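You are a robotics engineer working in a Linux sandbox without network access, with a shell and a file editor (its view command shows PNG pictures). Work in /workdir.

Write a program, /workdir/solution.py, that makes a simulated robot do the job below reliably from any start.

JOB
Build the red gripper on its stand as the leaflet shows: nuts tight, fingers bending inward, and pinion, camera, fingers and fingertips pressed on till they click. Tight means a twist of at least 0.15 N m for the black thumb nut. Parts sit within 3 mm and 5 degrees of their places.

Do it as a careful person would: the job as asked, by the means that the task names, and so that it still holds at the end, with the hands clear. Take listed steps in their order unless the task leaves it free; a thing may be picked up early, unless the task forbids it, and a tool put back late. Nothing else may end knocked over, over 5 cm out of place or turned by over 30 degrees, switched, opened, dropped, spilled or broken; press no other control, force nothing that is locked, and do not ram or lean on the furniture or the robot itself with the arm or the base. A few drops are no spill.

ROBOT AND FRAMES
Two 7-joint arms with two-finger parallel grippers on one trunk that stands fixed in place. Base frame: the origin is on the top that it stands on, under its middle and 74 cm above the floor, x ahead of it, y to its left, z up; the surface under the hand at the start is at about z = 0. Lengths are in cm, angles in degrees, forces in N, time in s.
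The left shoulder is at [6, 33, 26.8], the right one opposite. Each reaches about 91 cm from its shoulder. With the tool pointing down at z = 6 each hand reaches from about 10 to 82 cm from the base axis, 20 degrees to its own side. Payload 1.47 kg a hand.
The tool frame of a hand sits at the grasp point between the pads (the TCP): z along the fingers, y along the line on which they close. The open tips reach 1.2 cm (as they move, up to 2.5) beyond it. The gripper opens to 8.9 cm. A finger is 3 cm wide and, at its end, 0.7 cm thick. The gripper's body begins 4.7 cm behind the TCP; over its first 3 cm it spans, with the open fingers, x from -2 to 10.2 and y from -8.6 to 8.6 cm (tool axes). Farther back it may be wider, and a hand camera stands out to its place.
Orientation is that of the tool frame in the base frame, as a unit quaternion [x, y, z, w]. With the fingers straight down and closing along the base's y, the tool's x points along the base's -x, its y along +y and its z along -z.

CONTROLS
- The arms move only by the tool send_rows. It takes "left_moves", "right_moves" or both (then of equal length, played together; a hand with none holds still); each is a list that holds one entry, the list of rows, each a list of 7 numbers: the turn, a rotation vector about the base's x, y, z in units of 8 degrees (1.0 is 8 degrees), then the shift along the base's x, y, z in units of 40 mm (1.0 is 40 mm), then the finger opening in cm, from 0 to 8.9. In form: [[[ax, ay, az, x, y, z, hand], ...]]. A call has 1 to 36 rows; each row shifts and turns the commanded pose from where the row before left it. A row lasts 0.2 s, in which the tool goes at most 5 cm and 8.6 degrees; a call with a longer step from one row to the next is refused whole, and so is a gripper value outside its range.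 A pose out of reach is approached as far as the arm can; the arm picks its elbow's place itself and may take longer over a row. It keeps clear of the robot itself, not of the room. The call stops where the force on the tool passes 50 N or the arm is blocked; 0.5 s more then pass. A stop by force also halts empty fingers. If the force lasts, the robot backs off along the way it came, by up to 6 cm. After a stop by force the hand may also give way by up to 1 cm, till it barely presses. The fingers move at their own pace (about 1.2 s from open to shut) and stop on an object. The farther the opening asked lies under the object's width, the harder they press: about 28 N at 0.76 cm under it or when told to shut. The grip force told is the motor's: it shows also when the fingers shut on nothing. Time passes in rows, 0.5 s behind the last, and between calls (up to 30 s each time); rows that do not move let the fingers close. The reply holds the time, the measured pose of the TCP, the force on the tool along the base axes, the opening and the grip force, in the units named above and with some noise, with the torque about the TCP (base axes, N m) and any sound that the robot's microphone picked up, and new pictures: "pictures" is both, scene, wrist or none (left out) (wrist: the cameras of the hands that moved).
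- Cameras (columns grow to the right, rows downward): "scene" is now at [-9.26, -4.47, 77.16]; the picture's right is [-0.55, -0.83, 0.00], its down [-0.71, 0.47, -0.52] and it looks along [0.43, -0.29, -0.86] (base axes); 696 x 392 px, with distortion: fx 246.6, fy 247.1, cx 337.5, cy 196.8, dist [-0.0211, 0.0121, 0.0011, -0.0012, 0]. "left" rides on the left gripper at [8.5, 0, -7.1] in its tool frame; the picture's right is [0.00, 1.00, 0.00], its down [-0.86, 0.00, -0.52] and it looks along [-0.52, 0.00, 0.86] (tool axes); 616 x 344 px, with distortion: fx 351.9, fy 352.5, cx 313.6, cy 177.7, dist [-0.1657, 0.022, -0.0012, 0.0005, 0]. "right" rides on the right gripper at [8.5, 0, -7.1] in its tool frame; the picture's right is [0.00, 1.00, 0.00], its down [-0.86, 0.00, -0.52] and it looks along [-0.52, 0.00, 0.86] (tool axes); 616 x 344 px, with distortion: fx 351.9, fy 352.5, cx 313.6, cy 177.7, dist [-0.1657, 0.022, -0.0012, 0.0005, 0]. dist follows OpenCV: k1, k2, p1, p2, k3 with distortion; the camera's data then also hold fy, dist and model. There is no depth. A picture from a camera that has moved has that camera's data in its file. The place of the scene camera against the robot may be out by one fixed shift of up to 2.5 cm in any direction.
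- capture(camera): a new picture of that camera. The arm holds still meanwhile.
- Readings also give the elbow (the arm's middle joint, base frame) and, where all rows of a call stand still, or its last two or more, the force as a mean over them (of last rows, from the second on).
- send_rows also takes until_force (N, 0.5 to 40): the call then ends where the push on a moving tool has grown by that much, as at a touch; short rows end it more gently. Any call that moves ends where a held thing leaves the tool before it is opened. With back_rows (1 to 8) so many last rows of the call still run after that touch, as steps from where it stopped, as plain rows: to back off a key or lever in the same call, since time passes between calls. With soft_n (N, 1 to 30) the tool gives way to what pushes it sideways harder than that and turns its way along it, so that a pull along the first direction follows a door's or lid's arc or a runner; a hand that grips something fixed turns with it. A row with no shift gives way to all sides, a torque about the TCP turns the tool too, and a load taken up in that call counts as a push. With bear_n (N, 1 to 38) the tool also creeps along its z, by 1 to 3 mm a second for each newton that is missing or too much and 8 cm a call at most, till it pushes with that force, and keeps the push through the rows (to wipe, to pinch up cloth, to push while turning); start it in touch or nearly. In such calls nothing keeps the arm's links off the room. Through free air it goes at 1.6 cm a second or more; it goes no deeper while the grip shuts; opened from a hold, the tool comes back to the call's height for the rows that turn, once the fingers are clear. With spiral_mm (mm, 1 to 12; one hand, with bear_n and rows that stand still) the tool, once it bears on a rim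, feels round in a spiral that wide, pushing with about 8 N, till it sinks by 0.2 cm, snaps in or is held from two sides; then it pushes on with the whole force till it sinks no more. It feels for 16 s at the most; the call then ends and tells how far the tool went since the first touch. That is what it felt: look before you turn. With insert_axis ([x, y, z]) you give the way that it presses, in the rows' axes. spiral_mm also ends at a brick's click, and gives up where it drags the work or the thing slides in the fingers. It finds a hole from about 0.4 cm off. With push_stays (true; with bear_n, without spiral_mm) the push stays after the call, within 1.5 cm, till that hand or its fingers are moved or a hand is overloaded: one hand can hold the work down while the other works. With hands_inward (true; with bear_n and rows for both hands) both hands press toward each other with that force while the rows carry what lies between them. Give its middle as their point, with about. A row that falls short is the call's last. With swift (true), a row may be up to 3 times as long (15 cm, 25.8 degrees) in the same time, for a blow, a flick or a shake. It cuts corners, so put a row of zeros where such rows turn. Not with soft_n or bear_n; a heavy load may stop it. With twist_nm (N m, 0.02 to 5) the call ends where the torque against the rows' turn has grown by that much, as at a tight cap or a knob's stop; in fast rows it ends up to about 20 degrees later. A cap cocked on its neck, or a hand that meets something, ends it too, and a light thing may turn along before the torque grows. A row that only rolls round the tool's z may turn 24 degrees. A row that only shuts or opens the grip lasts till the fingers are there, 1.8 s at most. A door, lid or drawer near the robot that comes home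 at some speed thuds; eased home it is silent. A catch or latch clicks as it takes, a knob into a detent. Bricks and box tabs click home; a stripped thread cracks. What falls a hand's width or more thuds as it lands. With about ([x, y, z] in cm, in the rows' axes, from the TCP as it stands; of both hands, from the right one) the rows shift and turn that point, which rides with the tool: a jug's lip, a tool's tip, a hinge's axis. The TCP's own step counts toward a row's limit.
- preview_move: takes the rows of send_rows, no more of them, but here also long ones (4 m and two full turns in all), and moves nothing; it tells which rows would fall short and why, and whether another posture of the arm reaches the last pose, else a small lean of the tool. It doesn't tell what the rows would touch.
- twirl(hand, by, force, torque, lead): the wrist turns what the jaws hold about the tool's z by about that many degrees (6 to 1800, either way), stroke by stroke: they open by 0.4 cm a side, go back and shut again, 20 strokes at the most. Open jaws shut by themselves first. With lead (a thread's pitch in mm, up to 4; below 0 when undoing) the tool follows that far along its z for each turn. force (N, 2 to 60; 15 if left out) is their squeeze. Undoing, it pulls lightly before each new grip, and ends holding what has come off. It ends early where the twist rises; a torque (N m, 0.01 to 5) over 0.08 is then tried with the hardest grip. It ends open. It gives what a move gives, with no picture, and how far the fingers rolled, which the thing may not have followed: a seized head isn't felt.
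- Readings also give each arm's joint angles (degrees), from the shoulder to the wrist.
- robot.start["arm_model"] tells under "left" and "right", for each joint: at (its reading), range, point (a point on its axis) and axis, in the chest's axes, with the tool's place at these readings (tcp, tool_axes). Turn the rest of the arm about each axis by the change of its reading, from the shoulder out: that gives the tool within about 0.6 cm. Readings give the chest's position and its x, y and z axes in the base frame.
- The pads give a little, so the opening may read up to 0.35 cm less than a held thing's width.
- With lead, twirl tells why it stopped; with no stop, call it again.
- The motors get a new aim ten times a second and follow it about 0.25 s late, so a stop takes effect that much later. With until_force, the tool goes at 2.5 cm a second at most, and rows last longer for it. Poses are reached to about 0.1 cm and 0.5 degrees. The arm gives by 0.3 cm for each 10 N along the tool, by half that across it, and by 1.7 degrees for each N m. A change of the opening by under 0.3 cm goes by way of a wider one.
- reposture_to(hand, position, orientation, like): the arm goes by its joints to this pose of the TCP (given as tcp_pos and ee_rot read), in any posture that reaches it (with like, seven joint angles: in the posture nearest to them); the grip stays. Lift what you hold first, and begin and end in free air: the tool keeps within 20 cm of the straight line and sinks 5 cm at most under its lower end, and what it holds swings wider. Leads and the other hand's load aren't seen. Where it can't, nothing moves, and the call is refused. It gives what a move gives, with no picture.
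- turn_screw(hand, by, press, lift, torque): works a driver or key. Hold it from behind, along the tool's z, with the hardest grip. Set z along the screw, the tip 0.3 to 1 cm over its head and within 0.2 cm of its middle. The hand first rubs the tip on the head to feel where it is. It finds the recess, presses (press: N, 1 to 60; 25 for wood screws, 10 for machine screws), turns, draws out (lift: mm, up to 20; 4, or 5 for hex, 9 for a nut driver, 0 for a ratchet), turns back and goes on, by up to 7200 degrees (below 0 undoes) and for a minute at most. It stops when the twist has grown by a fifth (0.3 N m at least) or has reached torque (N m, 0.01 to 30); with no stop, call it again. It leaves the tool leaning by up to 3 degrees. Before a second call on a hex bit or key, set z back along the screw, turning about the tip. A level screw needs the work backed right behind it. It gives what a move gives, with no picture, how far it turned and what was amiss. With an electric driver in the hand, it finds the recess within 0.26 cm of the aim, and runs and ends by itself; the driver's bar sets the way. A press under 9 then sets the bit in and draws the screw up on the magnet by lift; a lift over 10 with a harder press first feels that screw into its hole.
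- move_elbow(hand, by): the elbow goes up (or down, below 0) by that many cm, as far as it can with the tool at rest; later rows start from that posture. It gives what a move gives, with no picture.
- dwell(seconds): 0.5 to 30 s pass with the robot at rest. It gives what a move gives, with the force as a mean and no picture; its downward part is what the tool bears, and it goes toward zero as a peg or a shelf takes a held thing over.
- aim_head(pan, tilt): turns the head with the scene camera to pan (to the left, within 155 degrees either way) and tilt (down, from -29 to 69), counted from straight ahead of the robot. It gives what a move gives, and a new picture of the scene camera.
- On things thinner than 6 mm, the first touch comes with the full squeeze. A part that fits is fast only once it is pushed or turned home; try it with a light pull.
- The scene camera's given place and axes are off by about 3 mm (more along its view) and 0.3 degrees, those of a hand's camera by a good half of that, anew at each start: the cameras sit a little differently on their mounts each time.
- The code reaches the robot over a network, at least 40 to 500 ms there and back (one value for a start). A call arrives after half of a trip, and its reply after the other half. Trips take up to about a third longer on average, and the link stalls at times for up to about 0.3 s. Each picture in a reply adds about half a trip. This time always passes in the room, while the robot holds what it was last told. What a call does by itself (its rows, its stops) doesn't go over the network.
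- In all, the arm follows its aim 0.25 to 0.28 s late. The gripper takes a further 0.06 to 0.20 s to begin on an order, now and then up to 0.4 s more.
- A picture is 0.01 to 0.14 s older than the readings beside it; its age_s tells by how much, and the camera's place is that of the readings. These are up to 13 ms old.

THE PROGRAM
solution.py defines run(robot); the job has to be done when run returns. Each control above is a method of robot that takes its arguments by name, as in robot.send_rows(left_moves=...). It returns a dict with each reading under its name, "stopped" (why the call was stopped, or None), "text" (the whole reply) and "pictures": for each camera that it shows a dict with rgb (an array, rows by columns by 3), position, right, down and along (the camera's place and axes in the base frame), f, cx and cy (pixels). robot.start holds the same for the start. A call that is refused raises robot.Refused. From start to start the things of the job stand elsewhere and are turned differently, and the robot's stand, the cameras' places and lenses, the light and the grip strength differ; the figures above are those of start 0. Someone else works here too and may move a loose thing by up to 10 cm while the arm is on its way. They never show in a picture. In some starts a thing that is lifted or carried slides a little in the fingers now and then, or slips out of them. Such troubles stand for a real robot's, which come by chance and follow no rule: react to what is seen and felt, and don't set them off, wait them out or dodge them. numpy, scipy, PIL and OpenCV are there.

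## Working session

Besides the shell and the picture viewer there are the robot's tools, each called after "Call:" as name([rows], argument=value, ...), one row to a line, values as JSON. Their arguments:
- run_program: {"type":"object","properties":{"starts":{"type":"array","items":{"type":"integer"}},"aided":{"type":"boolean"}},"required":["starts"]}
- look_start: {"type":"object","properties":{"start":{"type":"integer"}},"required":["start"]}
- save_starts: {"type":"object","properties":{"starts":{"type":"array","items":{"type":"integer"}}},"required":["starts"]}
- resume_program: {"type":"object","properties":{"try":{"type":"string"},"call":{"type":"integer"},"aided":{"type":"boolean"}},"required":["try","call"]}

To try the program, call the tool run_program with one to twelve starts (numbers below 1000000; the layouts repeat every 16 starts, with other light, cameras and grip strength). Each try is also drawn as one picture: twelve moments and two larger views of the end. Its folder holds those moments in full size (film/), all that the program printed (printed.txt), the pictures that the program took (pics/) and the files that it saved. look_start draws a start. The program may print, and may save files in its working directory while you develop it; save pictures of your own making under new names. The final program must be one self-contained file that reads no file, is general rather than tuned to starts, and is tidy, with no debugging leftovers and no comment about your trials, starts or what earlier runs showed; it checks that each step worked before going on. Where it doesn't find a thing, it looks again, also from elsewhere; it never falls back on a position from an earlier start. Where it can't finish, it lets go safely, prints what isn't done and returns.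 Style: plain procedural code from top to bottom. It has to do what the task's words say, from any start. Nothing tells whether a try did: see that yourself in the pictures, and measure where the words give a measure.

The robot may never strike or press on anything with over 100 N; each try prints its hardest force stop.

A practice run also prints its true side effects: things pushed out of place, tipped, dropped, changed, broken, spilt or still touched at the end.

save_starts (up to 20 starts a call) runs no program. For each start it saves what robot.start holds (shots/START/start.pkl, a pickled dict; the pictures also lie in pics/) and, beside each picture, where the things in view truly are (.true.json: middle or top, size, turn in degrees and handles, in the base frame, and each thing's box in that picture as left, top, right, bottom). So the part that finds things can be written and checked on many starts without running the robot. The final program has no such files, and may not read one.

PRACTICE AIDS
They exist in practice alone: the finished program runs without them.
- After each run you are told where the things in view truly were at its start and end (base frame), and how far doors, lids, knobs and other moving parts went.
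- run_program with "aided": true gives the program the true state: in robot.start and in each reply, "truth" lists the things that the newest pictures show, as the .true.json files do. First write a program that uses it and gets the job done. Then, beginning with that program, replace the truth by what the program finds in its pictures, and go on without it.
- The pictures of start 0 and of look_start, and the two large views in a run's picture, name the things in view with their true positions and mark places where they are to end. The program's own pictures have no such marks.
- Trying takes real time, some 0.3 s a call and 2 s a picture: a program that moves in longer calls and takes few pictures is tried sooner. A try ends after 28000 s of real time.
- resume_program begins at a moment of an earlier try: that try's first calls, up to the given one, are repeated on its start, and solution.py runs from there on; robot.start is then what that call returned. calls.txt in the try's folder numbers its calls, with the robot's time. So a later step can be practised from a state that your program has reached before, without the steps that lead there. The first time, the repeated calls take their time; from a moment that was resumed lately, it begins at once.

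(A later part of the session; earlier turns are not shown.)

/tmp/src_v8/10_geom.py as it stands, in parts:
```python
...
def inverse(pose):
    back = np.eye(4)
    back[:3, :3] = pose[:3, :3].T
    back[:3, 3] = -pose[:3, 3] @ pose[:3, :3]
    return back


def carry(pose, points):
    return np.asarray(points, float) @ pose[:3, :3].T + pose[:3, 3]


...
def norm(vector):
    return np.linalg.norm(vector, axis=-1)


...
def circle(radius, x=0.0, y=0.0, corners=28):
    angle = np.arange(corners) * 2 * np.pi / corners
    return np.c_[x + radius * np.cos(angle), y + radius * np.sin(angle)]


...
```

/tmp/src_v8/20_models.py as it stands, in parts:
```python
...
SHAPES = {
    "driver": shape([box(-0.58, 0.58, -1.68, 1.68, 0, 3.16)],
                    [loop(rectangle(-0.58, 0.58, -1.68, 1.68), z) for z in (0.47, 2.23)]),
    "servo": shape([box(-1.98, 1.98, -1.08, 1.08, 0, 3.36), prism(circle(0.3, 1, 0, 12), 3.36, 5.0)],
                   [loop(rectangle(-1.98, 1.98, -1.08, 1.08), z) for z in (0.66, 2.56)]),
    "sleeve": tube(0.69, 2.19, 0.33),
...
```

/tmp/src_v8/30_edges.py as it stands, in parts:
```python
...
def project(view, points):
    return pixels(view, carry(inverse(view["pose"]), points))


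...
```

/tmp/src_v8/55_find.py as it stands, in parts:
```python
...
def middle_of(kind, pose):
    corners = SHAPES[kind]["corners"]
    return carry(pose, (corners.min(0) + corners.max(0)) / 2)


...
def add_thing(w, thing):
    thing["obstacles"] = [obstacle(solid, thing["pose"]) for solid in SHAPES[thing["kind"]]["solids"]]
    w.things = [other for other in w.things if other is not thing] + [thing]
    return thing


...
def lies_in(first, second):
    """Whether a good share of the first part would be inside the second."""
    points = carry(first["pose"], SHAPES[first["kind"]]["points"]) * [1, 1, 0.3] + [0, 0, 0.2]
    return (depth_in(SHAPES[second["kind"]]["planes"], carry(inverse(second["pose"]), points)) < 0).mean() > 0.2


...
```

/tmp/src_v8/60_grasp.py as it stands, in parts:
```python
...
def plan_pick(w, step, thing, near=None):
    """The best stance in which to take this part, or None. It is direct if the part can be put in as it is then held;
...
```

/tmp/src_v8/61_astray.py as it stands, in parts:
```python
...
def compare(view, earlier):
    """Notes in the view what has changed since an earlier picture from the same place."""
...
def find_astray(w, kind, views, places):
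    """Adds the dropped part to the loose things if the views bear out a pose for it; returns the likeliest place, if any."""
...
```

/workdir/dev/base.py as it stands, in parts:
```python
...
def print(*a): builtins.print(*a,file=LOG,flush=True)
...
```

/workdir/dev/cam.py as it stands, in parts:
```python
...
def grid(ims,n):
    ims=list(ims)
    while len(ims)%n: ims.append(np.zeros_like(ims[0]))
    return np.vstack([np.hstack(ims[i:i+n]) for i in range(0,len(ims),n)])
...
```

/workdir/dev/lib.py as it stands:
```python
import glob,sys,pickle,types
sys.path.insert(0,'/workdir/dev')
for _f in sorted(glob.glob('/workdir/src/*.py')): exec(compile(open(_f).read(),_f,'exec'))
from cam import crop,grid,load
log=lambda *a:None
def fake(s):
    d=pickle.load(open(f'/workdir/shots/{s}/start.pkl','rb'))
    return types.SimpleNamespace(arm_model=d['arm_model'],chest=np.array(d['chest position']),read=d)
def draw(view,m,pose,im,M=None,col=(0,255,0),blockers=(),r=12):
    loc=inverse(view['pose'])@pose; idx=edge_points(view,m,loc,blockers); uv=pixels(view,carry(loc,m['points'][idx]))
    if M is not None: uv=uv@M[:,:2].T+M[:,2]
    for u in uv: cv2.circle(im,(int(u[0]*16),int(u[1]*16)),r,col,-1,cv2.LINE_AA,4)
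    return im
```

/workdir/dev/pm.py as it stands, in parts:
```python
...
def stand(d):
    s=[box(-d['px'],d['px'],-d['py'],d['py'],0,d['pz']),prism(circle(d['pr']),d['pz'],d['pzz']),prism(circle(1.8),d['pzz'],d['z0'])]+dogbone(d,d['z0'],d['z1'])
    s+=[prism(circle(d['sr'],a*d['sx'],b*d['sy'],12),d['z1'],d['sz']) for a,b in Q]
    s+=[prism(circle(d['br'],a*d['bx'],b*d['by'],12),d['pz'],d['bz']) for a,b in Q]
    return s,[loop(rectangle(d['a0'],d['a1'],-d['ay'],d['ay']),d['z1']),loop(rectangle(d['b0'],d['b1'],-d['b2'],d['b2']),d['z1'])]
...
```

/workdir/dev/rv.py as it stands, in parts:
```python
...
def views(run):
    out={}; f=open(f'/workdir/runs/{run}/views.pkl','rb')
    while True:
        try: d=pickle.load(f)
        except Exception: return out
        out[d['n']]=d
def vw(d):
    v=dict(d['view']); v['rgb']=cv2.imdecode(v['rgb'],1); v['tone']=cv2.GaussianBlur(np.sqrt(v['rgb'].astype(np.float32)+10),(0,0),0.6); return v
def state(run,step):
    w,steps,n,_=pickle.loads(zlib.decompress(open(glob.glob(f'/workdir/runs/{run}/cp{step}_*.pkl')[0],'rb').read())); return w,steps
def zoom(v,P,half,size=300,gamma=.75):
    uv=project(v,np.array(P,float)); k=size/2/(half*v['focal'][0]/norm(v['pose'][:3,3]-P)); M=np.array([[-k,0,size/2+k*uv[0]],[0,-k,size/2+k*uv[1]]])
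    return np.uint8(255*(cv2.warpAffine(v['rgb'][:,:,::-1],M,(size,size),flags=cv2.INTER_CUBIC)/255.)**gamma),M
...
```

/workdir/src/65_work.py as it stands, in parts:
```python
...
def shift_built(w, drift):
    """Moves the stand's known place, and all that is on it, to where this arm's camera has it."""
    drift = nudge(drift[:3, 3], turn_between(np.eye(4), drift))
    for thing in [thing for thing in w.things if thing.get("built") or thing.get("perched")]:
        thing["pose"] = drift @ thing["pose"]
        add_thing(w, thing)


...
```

```bash
cd /workdir; cat dev/lf.sh; echo; echo "== 14"; awk '$1>=545 && $1<=640' runs/026_start14/log.txt | cut -c1-190 | head -30; echo "== 1"; awk '$1>=1489 && $1<=1760' runs/026_start1/log.txt | grep -v "  stand\|  load" | cut -c1-190 | head -60
```

```text
#!/bin/bash
# lf.sh run [from line] [count]
grep -v "  stand \|  load \|  grip \|  down False\|  built \|  sink \|calibrate\|STOP send_rows stopped in row 2" /workdir/runs/$1/log.txt | sed -E 's/([0-9]\.[0-9]{2})[0-9]/\1/g; s/ +/ /g' | cut -c1-150 | tail -n +${2:-1} | head -${3:-60}

== 14
551 #271   astray? pinion [19.315  6.916  7.232] [0.094 0.149 0.984] 0.975 0.375 3 8
551 #271 fetch pinion right [19.274  6.852] 10.171 1.300 (0 0 0 0 0.700) [ 72   3   0 138   0  39  76] False 20.785 0.205
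563 #274   stand [19.347  6.95   0.004] [-0.011 -0.028  0.004 -0.001  0.    -0.001] 0.703
563 #274   perched [0.052 0.031] 0.534
563 #274   seen (([19.298  6.894] None None None))
563 #274 fetch pinion right [19.298  6.894] 10.170 1.300 (0 0 0 0 0.700) [ 72   3   0 138   0  39  76] False 20.731 0.205
570 #276   stand [19.352  6.941  0.003] [ 0.009  0.005  0.003 -0.001  0.     0.005] 0.705
570 #276   perched [ 0.009 -0.   ] 0.521
570 #276   seen (([19.312  6.885] None None None))
570 #276 fetch pinion right [19.312  6.885] 10.170 1.300 (0 0 0 0 0.700) [ 72   3   0 138   0  39  76] False 20.728 0.205
577 #278   stand [19.351  6.942  0.003] [-0.001 -0.     0.003 -0.001  0.     0.003] 0.704
577 #278   perched [-0.013  0.019] 0.523
577 #278   seen (([19.298  6.905] None None None))
577 #278 fetch fingertip right [26.816  2.095] 0.000 1.220 (0 0 0 0.900 0) [ 59  12   0 140   0  27  28] False 31.965 0.605
591 #281   seen (([26.81   2.126] 0.764 0.678 0.000))
596 #282   down False [-0.016 -0.021  0.031]
598 #283   grip 1.520 24.700 (0.200 0.300 -0.300)
598 #284   load fingertip [-0.095  0.    -0.     0.    -0.    -0.117] 0.440
600 #285 set down fingertip [ 50. -30.   0.] 0.000 [  4  17   0 134   0  30 -26] -3.132 25.508
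614 #288   load fingertip [ 0.063 -0.    -0.    -0.    -0.     0.   ] 0.437
619 #289   down True [-0.022 -0.016  0.007]
622 #291 fetch pinion right [19.298  6.905] 10.170 1.300 (0 0 0 0 0.700) [  71    3    0  138    0   39 -104] False 21.319 0.205
631 #294   stand [19.372  6.954  0.01 ] [-0.012  0.021  0.01  -0.001 -0.001  0.024] 0.672
631 #294   perched [-0.041  0.014] 0.530
631 #294   seen (([19.278  6.932] None None None))
631 #294 fetch pinion right [19.278  6.932] 10.171 1.300 (0 0 0 0 0.700) [  71    3    0  138    0   39 -104] False 20.665 0.205
637 #296   stand [19.359  6.944  0.012] [ 0.009 -0.013  0.012 -0.001 -0.001  0.003] 0.676
637 #296   perched [-0.034 -0.008] 0.524
637 #296   seen (([19.231  6.915] None None None))
637 #296 fetch pinion right [19.231  6.915] 10.171 1.300 (0 0 0 0 0.700) [  72    3    0  138    0   39 -104] False 20.672 0.205
== 1
1489 #745 FORCED aside fingertip [30.738 15.233 20.731]
1491 #747 LOST fingertip [30.738 15.223 20.741]
1502 #755   astray? fingertip [43.87   4.82   0.888] [ 0.555 -0.831  0.036] 1.262 0.455 2 21
1502 #755 fetch fingertip left [43.32   5.643] 87.916 1.300 (0 180 -30 0.900 0) [ 41  41   0  91  -8  77 -12] False 17.570 2.252
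1517 #758   perched [-0.04   0.152] 0.826
1517 #758   seen (([43.234  5.775] None None None))
1525 #759   down False [ 0.023 -0.077  0.016]
1527 #760   grip 1.490 24.100 (0.300 0.500 -0.200)
1535 #762 set down fingertip [ 30. -16.   0.] 0.000 [  42   47    0   93   55   76 -142] -3.606 -18.057
1545 #765   down False [-0.011 -0.015 -0.267]
1548 #767 fetch fingertip left [ 30. -16.] 0.000 1.300 (0 0 0 0 0) [ 64  31   0 111   0  39 -86] True 5.552 4.000
1552 #771   seen (([ 30.104 -15.827] 0.856 0.739 0.000))
1552 #771 fetch fingertip left [16.782 13.646] 0.000 1.059 (1 0 15 0 0) [  53  -15    0  171   21   35 -144] True 10.534 2.236
1559 #775   seen (([16.765 13.683] 0.864 0.842 0.000))
1564 #776   down False [ 0.02  -0.013 -0.022]
1566 #777   grip 2.110 23.900 (0.800 0.400 0.700)
1568 #779 bring [29.282 14.616 19.995] [ 31 -37   0 163  18  47 -70] 2.295 0.691
1571 #782   built finger [-0.051  0.015  0.     0.045] 0.428
1576 #785   sink 4 [-0.023  0.007  0.573] (0.500 0.500 -0.200) (0.010 -0.040 0.000) True 
1580 #786   sink 12 [ 0.08  -0.02   0.033] (0.100 -0.300 1.000) (0.000 -0.020 -0.020) True heard: snap
1580 #786   astray [-0.    -0.012  0.   ] (0.100 -0.300 1.000)
1583 #789   built fingertip [-0.072 -0.     0.    -0.154] 0.782
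1583 #789   fastened True True
1583 #789 === STEP 19 fingertip cpu 255.287
1583 #789 fetch fingertip left [ 30.104 -15.827] 180.000 1.087 (0 180 -30 0.900 0) [ 53  34   0 106  39  52  54] False 40.299 3.393
1598 #799   seen (([ 30.131 -15.896] 0.700 0.776 0.000))
1603 #800   down False [ 0.016  0.048 -0.023]
1605 #801   grip 1.520 23.800 (0.700 0.400 -0.200)
1607 #803 set down fingertip [ 30.495 -15.143   1.03 ] 90.000 [  44   34    0  120   89   57 -151] -3.357 -2.938
1607 #804 REFUSED reposture_to it found no way there; nothing moved
1620 #807   down True [-0.059  0.016 -0.09 ]
1624 #809 fetch fingertip left [ 30.495 -15.143] 90.000 1.300 (0 180 -30 0.900 0) [ 74  47   0  83 -22  74 -36] False 22.881 3.393
1626 #811 REFUSED reposture_to it found no way there; nothing moved
1629 #812 REFUSED reposture_to it found no way there; nothing moved
1630 #813 REFUSED reposture_to it found no way there; nothing moved
1630 #812   no way left [ 66   0   9 101   0  78 -37] [ 76  46   0  73 -20  84 -38] 3
1632 #814 REFUSED reposture_to it found no way there; nothing moved
1633 #815 REFUSED reposture_to it found no way there; nothing moved
1633 #814 fetch fingertip left [ 30.495 -15.143] 90.000 1.300 (0 180 -30 0.900 0) [ 74  47   0  83 -22  74 -36] False 26.326 3.393
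1633 #815 REFUSED reposture_to it found no way there; nothing moved
1635 #816 REFUSED reposture_to it found no way there; nothing moved
1636 #817 REFUSED reposture_to it found no way there; nothing moved
1636 #816   no way left [ 65   3  10 115  -1  62 -37] [ 76  46   0  73 -20  84 -38] 3
1638 #818 REFUSED reposture_to it found no way there; nothing moved
1639 #819 REFUSED reposture_to it found no way there; nothing moved
1639 #818 fetch fingertip left [ 30.495 -15.143] 90.000 1.300 (0 180 -36 0.900 0) [ 48  61  45  73 -57  97 -20] False 28.321 2.088
1642 #820 REFUSED reposture_to it found no way there; nothing moved
1643 #821 REFUSED reposture_to it found no way there; nothing moved
1644 #822 REFUSED reposture_to it found no way there; nothing moved
1644 #821   no way left [ 45  -4  -4 106   0  78 -24] [ 55  61  45  60 -55 106 -24] 3
1646 #823 REFUSED reposture_to it found no way there; nothing moved
1646 #824 REFUSED reposture_to it found no way there; nothing moved
1646 #823 fetch fingertip left [ 30.495 -15.143] 90.000 1.300 (0 180 -30 0.900 0) [ 74  47   0  83 -22  74 -36] False 30.366 3.393
1646 #824 REFUSED reposture_to it found no way there; nothing moved
1649 #825 REFUSED reposture_to it found no way there; nothing moved
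1649 #825 REFUSED reposture_to it found no way there; nothing moved
1649 #825 REFUSED reposture_to it found no way there; nothing moved
1649 #824   no way left [ 59  22   0  85 -11  85 -30] [ 76  46   0  73 -20  84 -38] 3
1651 #826 REFUSED reposture_to it found no way there; nothing moved
1651 #826 REFUSED reposture_to it found no way there; nothing moved
```

```bash
cd /workdir; awk '$1>=1651' runs/026_start1/log.txt | grep -v "  stand\|  load\|REFUSED" | sed -E 's/([0-9]\.[0-9]{2})[0-9]/\1/g; s/ +/ /g' | cut -c1-150 | head -70; grep -E "^27[2-6] " runs/026_start14/texts.txt | grep -v TRUTH | cut -c1-420
```

```text
1651 #825 fetch fingertip left [ 30.49 -15.14] 90.00 1.30 (0 180 -36 0.90 0) [ 48 61 45 73 -57 97 -20] False 32.16 2.08
1656 #827 no way left [ 46 -2 -5 120 0 61 -24] [ 55 61 45 60 -55 106 -24] 3
1658 #829 fetch fingertip left [ 30.49 -15.14] 90.00 1.30 (0 180 -30 0.90 0) [ 74 47 0 83 -22 74 -36] False 34.36 3.39
1661 #830 no way left [ 59 22 -1 94 -11 76 -30] [ 76 46 0 73 -20 84 -38] 3
1663 #831 fetch fingertip left [ 30.49 -15.14] 90.00 1.30 (0 180 -36 0.90 0) [ 48 61 45 73 -57 97 -20] False 36.16 2.08
1669 #834 no way left [ 37 -1 3 120 0 62 -24] [ 55 61 45 60 -55 106 -24] 3
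1673 #836 fetch fingertip left [ 30.49 -15.14] 90.00 1.30 (0 180 0 0 0) [ 64 31 0 110 0 39 -56] False 36.75 4.00
1675 #838 seen (([ 29.92 -15.89] 0.83 0.69 0.00))
1680 #839 down False [0.03 0.07 0.02]
1682 #840 grip 1.52 24.10 (-0.10 0.00 -0.10)
1684 #842 bring [29.54 9.81 20.34] [ 44 -22 0 151 0 51 43] 1.89 0.69
1687 #844 built finger [-0.03 -0.01 0. 0.15] 0.49
1691 #847 sink 4 [-0.02 -0.02 1.38] (0.10 0.80 -0.30) (0.00 0.02 0.01) True 
1708 #848 spiral [-0.00 -0.28 1.37] (left joints allow a turn about the tool's z of: [270.0, -180.0] the left tool went since the first touch: [-0.04,
1710 #851 built finger [-0.19 0.08 0. 0.09] 0.53
1714 #854 sink 4 [ 0.02 -0.01 1.40] (0.50 0.10 1.00) (-0.01 -0.04 -0.05) True 
1731 #855 spiral [-0.14 -0.19 1.38] (left joints allow a turn about the tool's z of: [270.0, -180.0] the left tool went since the first touch: [-0.22,
1734 #858 set down fingertip [38. -8. 0.] 0.00 [ 52 27 0 117 0 36 82] -4.04 -20.08
1741 #861 down True [ 0.07 0.07 -0.03]
1745 #863 fetch fingertip left [38. -8.] 0.00 1.30 (0 0 0 0 0) [ 52 27 0 117 0 36 82] True 3.50 4.00
1747 #866 seen (([39.01 -7.41] 0.80 0.76 0.00))
1747 #866 fetch fingertip left [39.01 -7.41] 90.00 1.08 (0 180 -30 0.90 0) [ 63 29 0 114 -43 47 -54] False 22.87 3.39
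1754 #869 seen (([38.28 -7.82] 0.91 0.74 0.00))
1760 #871 down False [-0.03 0.05 -0.06]
1761 #872 grip 1.53 24.50 (0.60 0.20 -0.20)
1763 #874 set down fingertip [30. -8. 0.] 0.00 [ 49 32 0 107 25 63 34] -4.30 -19.41
1771 #877 down True [-0.04 0.03 0.03]
1774 #879 fetch fingertip left [30. -8.] 0.00 1.30 (0 0 0 0 0) [ 60 20 0 128 0 32 60] True 4.78 4.00
1777 #882 seen (([30.08 -7.94] 0.97 0.67 0.00))
1782 #883 down False [-0.08 -0.13 0.00]
1784 #884 grip 1.52 24.00 (0.50 -0.80 -0.30)
1786 #886 bring [29.40 9.64 20.33] [ 45 -22 0 151 0 51 44] 1.89 0.69
1787 #888 built finger [-0.26 -0.02 -0. 0.05] 0.57
1791 #891 sink 4 [-0.02 -0.04 1.39] (0.10 0.00 1.10) (-0.02 0.03 0.01) True 
1808 #892 spiral [ 0.17 -0.25 1.37] (left joints allow a turn about the tool's z of: [270.0, -180.0] the left tool went since the first touch: [0.13, 
1810 #895 built finger [-0.12 -0.05 -0. 0.06] 0.56
1814 #898 sink 4 [0.04 0.02 1.40] (-0.20 -0.50 1.40) (0.01 0.00 0.00) True 
1831 #899 spiral [ 0.21 -0.26 1.39] (left joints allow a turn about the tool's z of: [270.0, -180.0] the left tool went since the first touch: [0.19, 
1834 #902 set down fingertip [40. -6. 0.] 0.00 [ 49 26 0 118 0 36 108] -4.27 -20.58
1841 #905 down True [ 0.09 -0.00 -0.01]
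1845 #907 fetch fingertip left [40. -6.] 0.00 1.30 (0 0 0 0 0) [ 49 26 0 118 0 36 109] True 3.25 4.00
1847 #910 seen (([40.62 -5.07] 0.81 0.77 0.00))
1847 #910 fetch fingertip right [40.62 -5.07] 90.00 1.10 (0 180 -30 0.90 0) [ 42 11 0 144 112 10 52] False 27.34 3.39
1864 #917 seen (([40.05 -5.86] 0.92 0.72 0.00))
1870 #919 down False [ 0.01 -0.05 -0.07]
1872 #920 grip 1.55 23.70 (-0.10 0.80 -1.00)
1874 #922 set down fingertip [40. -6. 0.] 0.00 [ 42 12 0 143 112 10 52] -3.95 -18.63
1880 #925 down True [ 0.11 -0.03 -0.03]
1883 #927 fetch fingertip right [40. -6.] 0.00 1.30 (0 0 0 0 0) [ 38 15 0 136 0 29 -22] True 5.33 4.00
1888 #930 seen (([40.05 -6.19 ] 0.85 0.68 0.00))
1892 #931 down False [ 0.02 0.00 -0.00]
1894 #932 grip 1.51 23.70 (-0.30 0.20 0.20)
1896 #934 bring [29.50 9.24 20.26] [ 61 7 0 121 0 52 62] 3.05 0.69
1900 #937 built finger [-0.00 -0.09 -0. 0.13] 0.58
1904 #940 sink 4 [0.08 0.00 1.48 ] (-0.60 -0.10 0.50) (0.00 0.02 0.00) True 
1921 #941 spiral [0.18 0.26 1.45 ] (right joints allow a turn about the tool's z of: [110.0, -240.0] the right tool went since the first touch: [0.08,
1922 #944 built finger [0.18 0.19 0. 0.03] 0.57
1926 #947 sink 4 [0.08 0.07 1.47] (-0.50 -0.10 0.60) (0.00 0.02 0.01) True 
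1944 #948 spiral [-0.08 -0.06 1.42] (right joints allow a turn about the tool's z of: [110.0, -240.0] the right tool went since the first touch: [-0.1
1946 #951 set down fingertip [38. -8. 0.] 0.00 [ 38 11 0 142 1 27 8] -4.15 -19.32
1954 #954 down True [ 0.03 -0.08 0.04]
1957 #956 fetch fingertip right [38. -8.] 0.00 1.30 (0 0 0 0 0) [ 38 11 0 142 0 27 8] True 4.61 4.00
1959 #959 seen (([38.05 -8.01] 0.88 0.67 0.00))
1964 #960 down False [ 0.05 -0.07 0.06]
1965 #961 grip 1.47 23.80 (0.60 0.80 0.90)
1968 #963 bring [29.30 9.35 20.38] [ 61 7 0 121 0 52 62] 3.08 0.69
1971 #966 built finger [-0.31 -0.04 -0. 0.04] 0.57
1975 #969 sink 4 [0.09 0.06 1.38] (0.40 0.10 0.30) (-0.02 0.04 0.03) True 
1992 #970 spiral [-0.12 0.14 1.38] (right joints allow a turn about the tool's z of: [110.0, -240.0] the right tool went since the first touch: [-0.18
1994 #973 built finger [-0.00 -0.07 -0. 0.18] 0.57
272 send_rows {} time: 562.0 | left_tcp_pos: [-1.83, 78.41, 35.95] | left_ee_rot: [0.643, 0.766, 0.0, -0.001] | left_wrist_force: [0.2, -0.4, 0.1] | left_mean force: [-0.17, 0.1, -0.15] | left_torque: [-0.01, -0.01, 0.0] | left_gripper_width: 2.48 | left_grasp_force: 0.1 | left_joint angles: [-96.3, -3.2, -3.3, 98.9, -0.3, 84.2, 0.5] | left_elbow: [5.28, 36.5, 56.19] | right_tcp_pos: [19.27, 6.98, 17.56] | right_ee_r
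273 reposture_to {'hand': 'right'} time: 563.4 | left_tcp_pos: [-1.83, 78.41, 35.95] | left_ee_rot: [0.643, 0.766, 0.0, -0.001] | left_wrist_force: [-0.4, 0.0, 0.3] | left_torque: [0.0, 0.01, 0.01] | left_gripper_width: 2.48 | left_grasp_force: 0.1 | left_joint angles: [-96.3, -3.2, -3.3, 98.9, -0.3, 84.2, 0.5] | left_elbow: [5.28, 36.5, 56.19] | right_tcp_pos: [19.16, 6.93, 16.39] | right_ee_rot: [0.999, -0.04, 0.00
275 reposture_to {'hand': 'right'} time: 570.1 | left_tcp_pos: [-1.83, 78.41, 35.95] | left_ee_rot: [0.643, 0.766, 0.0, -0.001] | left_wrist_force: [0.5, 0.5, -0.2] | left_torque: [0.0, -0.02, -0.03] | left_gripper_width: 2.48 | left_grasp_force: 0.0 | left_joint angles: [-96.3, -3.2, -3.3, 98.9, -0.3, 84.2, 0.5] | left_elbow: [5.28, 36.5, 56.19] | right_tcp_pos: [19.14, 6.9, 16.38] | right_ee_rot: [0.999, -0.041, 0.
```

```bash
cd /workdir; cat src/47_travel.py; sed -n '/^def trunk_solids/,/^def /p;/^STYLES/,+3p;/^def postures/,/^def /p;/^def room_for_arm/,/^def /p;/^def surroundings/,/^def /p' src/40_kin.py
```

```text
# ---------------------------------------------------------------- finding a way for the arm

def surroundings(w, skip=None):
    return w.fixed + w.clutter + [part for thing in w.things if thing is not skip for part in thing["obstacles"]]


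def load_balls(w, hand):
    """The hand at its present opening, with what it holds."""
    balls = hand_balls(opening_of(w, hand))
    if w.held and w.held["hand"] == hand:
        inside = SHAPES[w.held["kind"]]["points"][::6]
        balls = np.vstack([balls, np.c_[carry(w.held["in_hand"], inside), np.full(len(inside), 0.3)]])
    return balls


def room_at(w, hand, angles, balls, obstacles):
    poses = forward(w, hand, angles)[0]
    return np.minimum(room_for_arm(w, hand, angles, obstacles), room_for_hand(w, hand, poses, balls, obstacles))


def room_on_leg(w, hand, start, end, balls, obstacles):
    """The least room, up to 2 cm, while the joints turn straight from one posture to the other; tight ends don't count."""
    angles = np.linspace(start, end, 3 + int(np.abs(end - start).max() / 2.5))
    room = room_at(w, hand, angles, balls, obstacles)
    places = forward(w, hand, angles)[0][:, :3, 3]
    needed = np.minimum(room[0] + 0.1 * norm(places - places[0]), room[-1] + 0.1 * norm(places - places[-1]))
    return room[room < needed - 0.4].min(initial=2.0) if places[:, 2].min() > places[[0, -1], 2].min() - 4 else 0.0


def way_points(w, hand, start, end):
    """Postures with the tool upright: above the start and the end, and at other bearings, with either's wrist roll."""
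    ends, places, rolls = forward(w, hand, [start, end])[0], [], []
    for pose in ends:
        out = pose[:2, 3] - 20 * pose[:2, 2] - SHOULDERS[hand]
        places += [(*(SHOULDERS[hand] + out * min(max(norm(out), 27), radius) / norm(out)), max(height, pose[2, 3]))
                   for height, radius in ((16, 70), (23, 70), (32, 64), (22, 48), (23, 35), (36, 33), (28, 21), (58, 27))]
    for bearing, (height, radius) in product(range(-120, 121, 40), ((22, 46), (36, 33), (28, 21), (16, 25))):
        places.append((frame(*SHOULDERS[hand], height, bearing) @ frame(radius))[:3, 3])
    angles, spare = postures(w, hand, [frame(*place, 180) @ DOWN for place in places])
    angles = angles[(spare > -50) & (angles[:, 3] > 20) & (angles[:, 3] < 178)]
    rolls = [np.clip(wrap(given[6] + given[4] * (abs(given[4]) > 60)), -170, 170) for given in (start, end)]
    return np.array([[*posture[:6], roll] for posture in angles for roll in rolls])


def leg_name(start, end):
    return tuple(np.round(np.r_[start, end] / 4))


def find_way(w, hand, end, verdicts):
    """Postures to pass through on the way to the end posture, or None; verdicts holds the room known of single legs."""
    start, balls, obstacles = joints(w, hand), load_balls(w, hand), surroundings(w)

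    def room(a, b):
        if leg_name(a, b) not in verdicts:
            verdicts[leg_name(a, b)] = room_on_leg(w, hand, a, b, balls, obstacles)
        return verdicts[leg_name(a, b)]

    if room(start, end) == 2:
        return [end]
    nodes = way_points(w, hand, start, end)
    nodes = np.vstack([start, end, nodes[room_at(w, hand, nodes, balls, obstacles) > 1.5]])
    lengths, narrow = 40 + np.abs((nodes[:, None] - nodes) * [1, 1, 1, 1, 0.7, 0.7, 0.4]).max(2), set()
    for _ in range(400):
        before, way = dijkstra(lengths, indices=0, return_predecessors=True)[1], [1]
        if before[1] < 0:
            break
        while way[0]:
            way.insert(0, before[way[0]])
        leg = next((leg for leg in zip(way, way[1:]) if leg not in narrow and room(*nodes[list(leg)]) < 2), None)
        if leg is None:
            return list(nodes[way[1:]])
        narrow.add(leg)
        lengths[leg] = lengths[leg] + 200 if room(*nodes[list(leg)]) > 1 else 0
    return None


def follow_leg(w, hand, start, end, pose, limit):
    """Turns the joints straight to the end posture, in pieces whose arcs stay within limit of their chords."""
    places = forward(w, hand, np.linspace(start, end, 9))[0][:, :3, 3]
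    arc = norm(places - np.linspace(places[0], places[-1], 9)).max()
    if arc < limit and np.abs(end - start)[:6].max() < 100:
        if jump(w, hand, forward(w, hand, end)[0][0] if pose is None else pose, end):
            return True
        if w.read["stopped"] or arc < 3 or limit < 5:
            return False
        limit = 4.5
    middle = (start + end) / 2
    return follow_leg(w, hand, start, middle, None, limit) and follow_leg(w, hand, middle, end, pose, limit)


def step_out(w, hand):
    """A short straight move to where the arm has more room; False if there is none."""
    shifts = [frame(yaw=yaw)[:3, :3] @ [out, 0, up] for yaw in range(0, 360, 45) for out, up in ((0, 4), (3, 3), (5, 0.5))]
    paths = np.array([[nudge(share * shift) @ w.aim[hand] for share in (0, 0.25, 0.5, 0.75, 1)] for shift in shifts])
    angles, spare = postures(w, hand, paths, seed=joints(w, hand))
    room = room_at(w, hand, angles, load_balls(w, hand), surroundings(w)).reshape(-1, 5)
    gain = np.where((spare.reshape(-1, 5)[:, 1:].min(1) > 1) & (room.min(1) > room[:, 0] - 0.2), room[:, -1] - room[:, 0], -9)
    return gain.max() > -0.2 and not glide(w, hand, paths[gain.argmax(), -1])["stopped"]


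def travel(w, hand, pose, angles):
    """Takes the tool through free air to this pose, with the arm at these angles; tries other ways where one is refused."""
    verdicts, w.read["stopped"] = {}, None
    for attempt in range(6):
        way = find_way(w, hand, angles, verdicts)
        if way is None or attempt == 3:
            log("  no way", hand, joints(w, hand), angles, attempt)
            cramped = room_at(w, hand, joints(w, hand)[None], load_balls(w, hand), surroundings(w))[0] < 1.8
            if not ((cramped or way) and attempt < 4 and step_out(w, hand)):
                break
            continue
        for start, end in zip([joints(w, hand)] + way, way):
            if not follow_leg(w, hand, start, end, pose if end is way[-1] else None, 8 if w.held else 14):
                verdicts[leg_name(start, end)] = verdicts[leg_name(joints(w, hand), end)] = 0.0
                break
        else:
            return True
        if w.read["stopped"]:
            return False
    w.shunned.append((hand, angles))
    return False


def park(w, hand):
    """Takes the arm as far from the middle of the bench as the room allows."""
    side = 1 if hand == "left" else -1
    poses = np.array([frame(*SHOULDERS[hand], height, side * bearing) @ frame(radius, 0, 0, 180) @ DOWN
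                      for bearing in range(-60, 101, 10) for height, radius in ((36, 31), (36, 46), (56, 27), (56, 38))])
    angles, spare = postures(w, hand, poses)
    free = np.flatnonzero((spare > 3) & (room_at(w, hand, angles, hand_balls(WIDE), w.fixed) > 3.5))
    centres = np.concatenate([arm_balls(w, hand, angles)[1][:, 2:, :3], poses[:, None, :3, 3]], 1)
    merit = sum(norm(centres - probe).min(1) for probe in ([32, side * 15, 22], [12, 0, 45])) - 0.1 * poses[:, 2, 3]
    parked = any(travel(w, hand, poses[k], angles[k]) for k in sorted(free, key=lambda k: -merit[k])[:24:2])
    w.rest[hand] = joints(w, hand)
    return parked


def use_arm(w, hand):
    """Gets the other arm out of the way."""
    if w.busy != hand:
        park(w, OTHER[hand])
    w.busy = hand
STYLES = [((0, 5, 0, 120, 0, 55, 180), 0), ((30, -15, -45, 160, -40, 35, 205), 4), ((20, -5, -35, 160, 150, -25, 0), 6),
          ((-30, -15, 45, 160, 40, 35, 155), 7), ((-20, -5, 35, 160, -150, -25, 0), 9)]


def trunk_solids():
    solids = [prism(circle(4.95, corners=16), 0, 5.7), prism(circle(2.8, corners=12), 5.7, 10),
              box(-8, 7.45, -2.75, 2.75, 9.5, 10.9), prism(circle(3.45, -8, 0, 12), 7, 10.9),
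              prism(circle(1.8, -0.3, 0, 12), 10, 45, circle(1.9, -8.9, 0, 12)),
              prism(circle(2, -8.9, 0, 8), 45, 70, circle(4, -13, 0, 8)), box(-22, 0, -10, 10, 68, 95)]
    for x, y in SHOULDERS.values():
        solids += [prism(circle(6.5, x, y, 16), 0, 1.2), prism(circle(4.9, x, y, 16), 0, 30),
                   box(x - 10, x, y - 3, y + 3, 0, 7)]
    return solids


def obstacle(solid, pose=np.eye(4)):
def postures(w, hand, poses, style=STYLES[0][0], seed=None):
    """Joint angles for these tool poses, and how far each set keeps off the limits (below 0: out of reach)."""
    poses = np.array(poses).reshape(-1, 4, 4)
    side = 1 if hand == "right" else -1
    if seed is None:
        out = poses[:, :2, 3] - 20 * poses[:, :2, 2] - SHOULDERS[hand]
        bearing = np.degrees(np.arctan2(out[:, 1], out[:, 0]))
        yaw = np.degrees(np.arctan2(-poses[:, 0, 1], poses[:, 1, 1]))
        angles = np.tile(np.array(style, float), (len(poses), 1))
        angles[:, 0] += side * bearing
        angles[:, 6] += side * (bearing - yaw)
    else:
        angles = np.array(seed, float) + np.zeros((len(poses), 7))
    error = np.ones((len(poses), 6))
    for _ in range(30):
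        live = np.flatnonzero(norm(error) > 0.02)
        if not len(live):
            break
        now, points, axes = forward(w, hand, angles[live])
        turn = Rotation.from_matrix(poses[live, :3, :3] @ now[:, :3, :3].transpose(0, 2, 1)).as_rotvec()
        error[live] = np.c_[poses[live, :3, 3] - now[:, :3, 3], 20 * turn]
        slopes = np.concatenate([np.cross(axes, now[:, None, :3, 3] - points), 20 * axes], 2)
        slopes[:, 2] = 0
        step = np.degrees(slopes @ np.linalg.solve(slopes.transpose(0, 2, 1) @ slopes + np.eye(6), error[live, :, None]))
        angles[live] += step[..., 0] / np.maximum(1, np.abs(step).max(1) / 25)
    if seed is None:
        angles[:, [0, 6]] = wrap(angles[:, [0, 6]])
    limits = np.array(w.arm_model[hand]["range"], float)
    limits[1, 0], limits[3, 0] = -80, 20
    spare = np.minimum(angles - limits[:, 0], limits[:, 1] - angles).min(1)
    return angles, np.where(norm(error) < 0.1, spare, -99.0)


def arm_balls(w, hand, angles):
def room_for_arm(w, hand, angles, obstacles):
    """The least distance from the arm's links to the obstacles and the other arm, and from the hand to its upper arm."""
    poses, balls = arm_balls(w, hand, angles)
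    other = arm_balls(w, OTHER[hand], resting(w, OTHER[hand]))[1][0]
    between = norm(balls[:, :, None, :3] - other[:, :3]) - balls[:, :, None, 3] - other[:, 3]
    body, shoulder = placed_balls(poses, hand_balls(3)[hand_balls(3)[:, 3] > 1.9]), np.array([*SHOULDERS[hand], 26.8])
    upper, offsets = balls[:, 2:3, :3] - shoulder, body[..., :3] - shoulder
    along = np.clip((offsets * upper).sum(2) / (upper * upper).sum(2), 0, 1)
    folded = (norm(offsets - along[..., None] * upper) - body[..., 3]).min(1) - 7.8 - 2.5 * (np.atleast_2d(angles)[:, 2] > 15)
    return np.min([gaps(balls[:, 1:], obstacles), between.min((1, 2)), folded], axis=0)


def room_for_hand(w, hand, poses, balls, obstacles):
```

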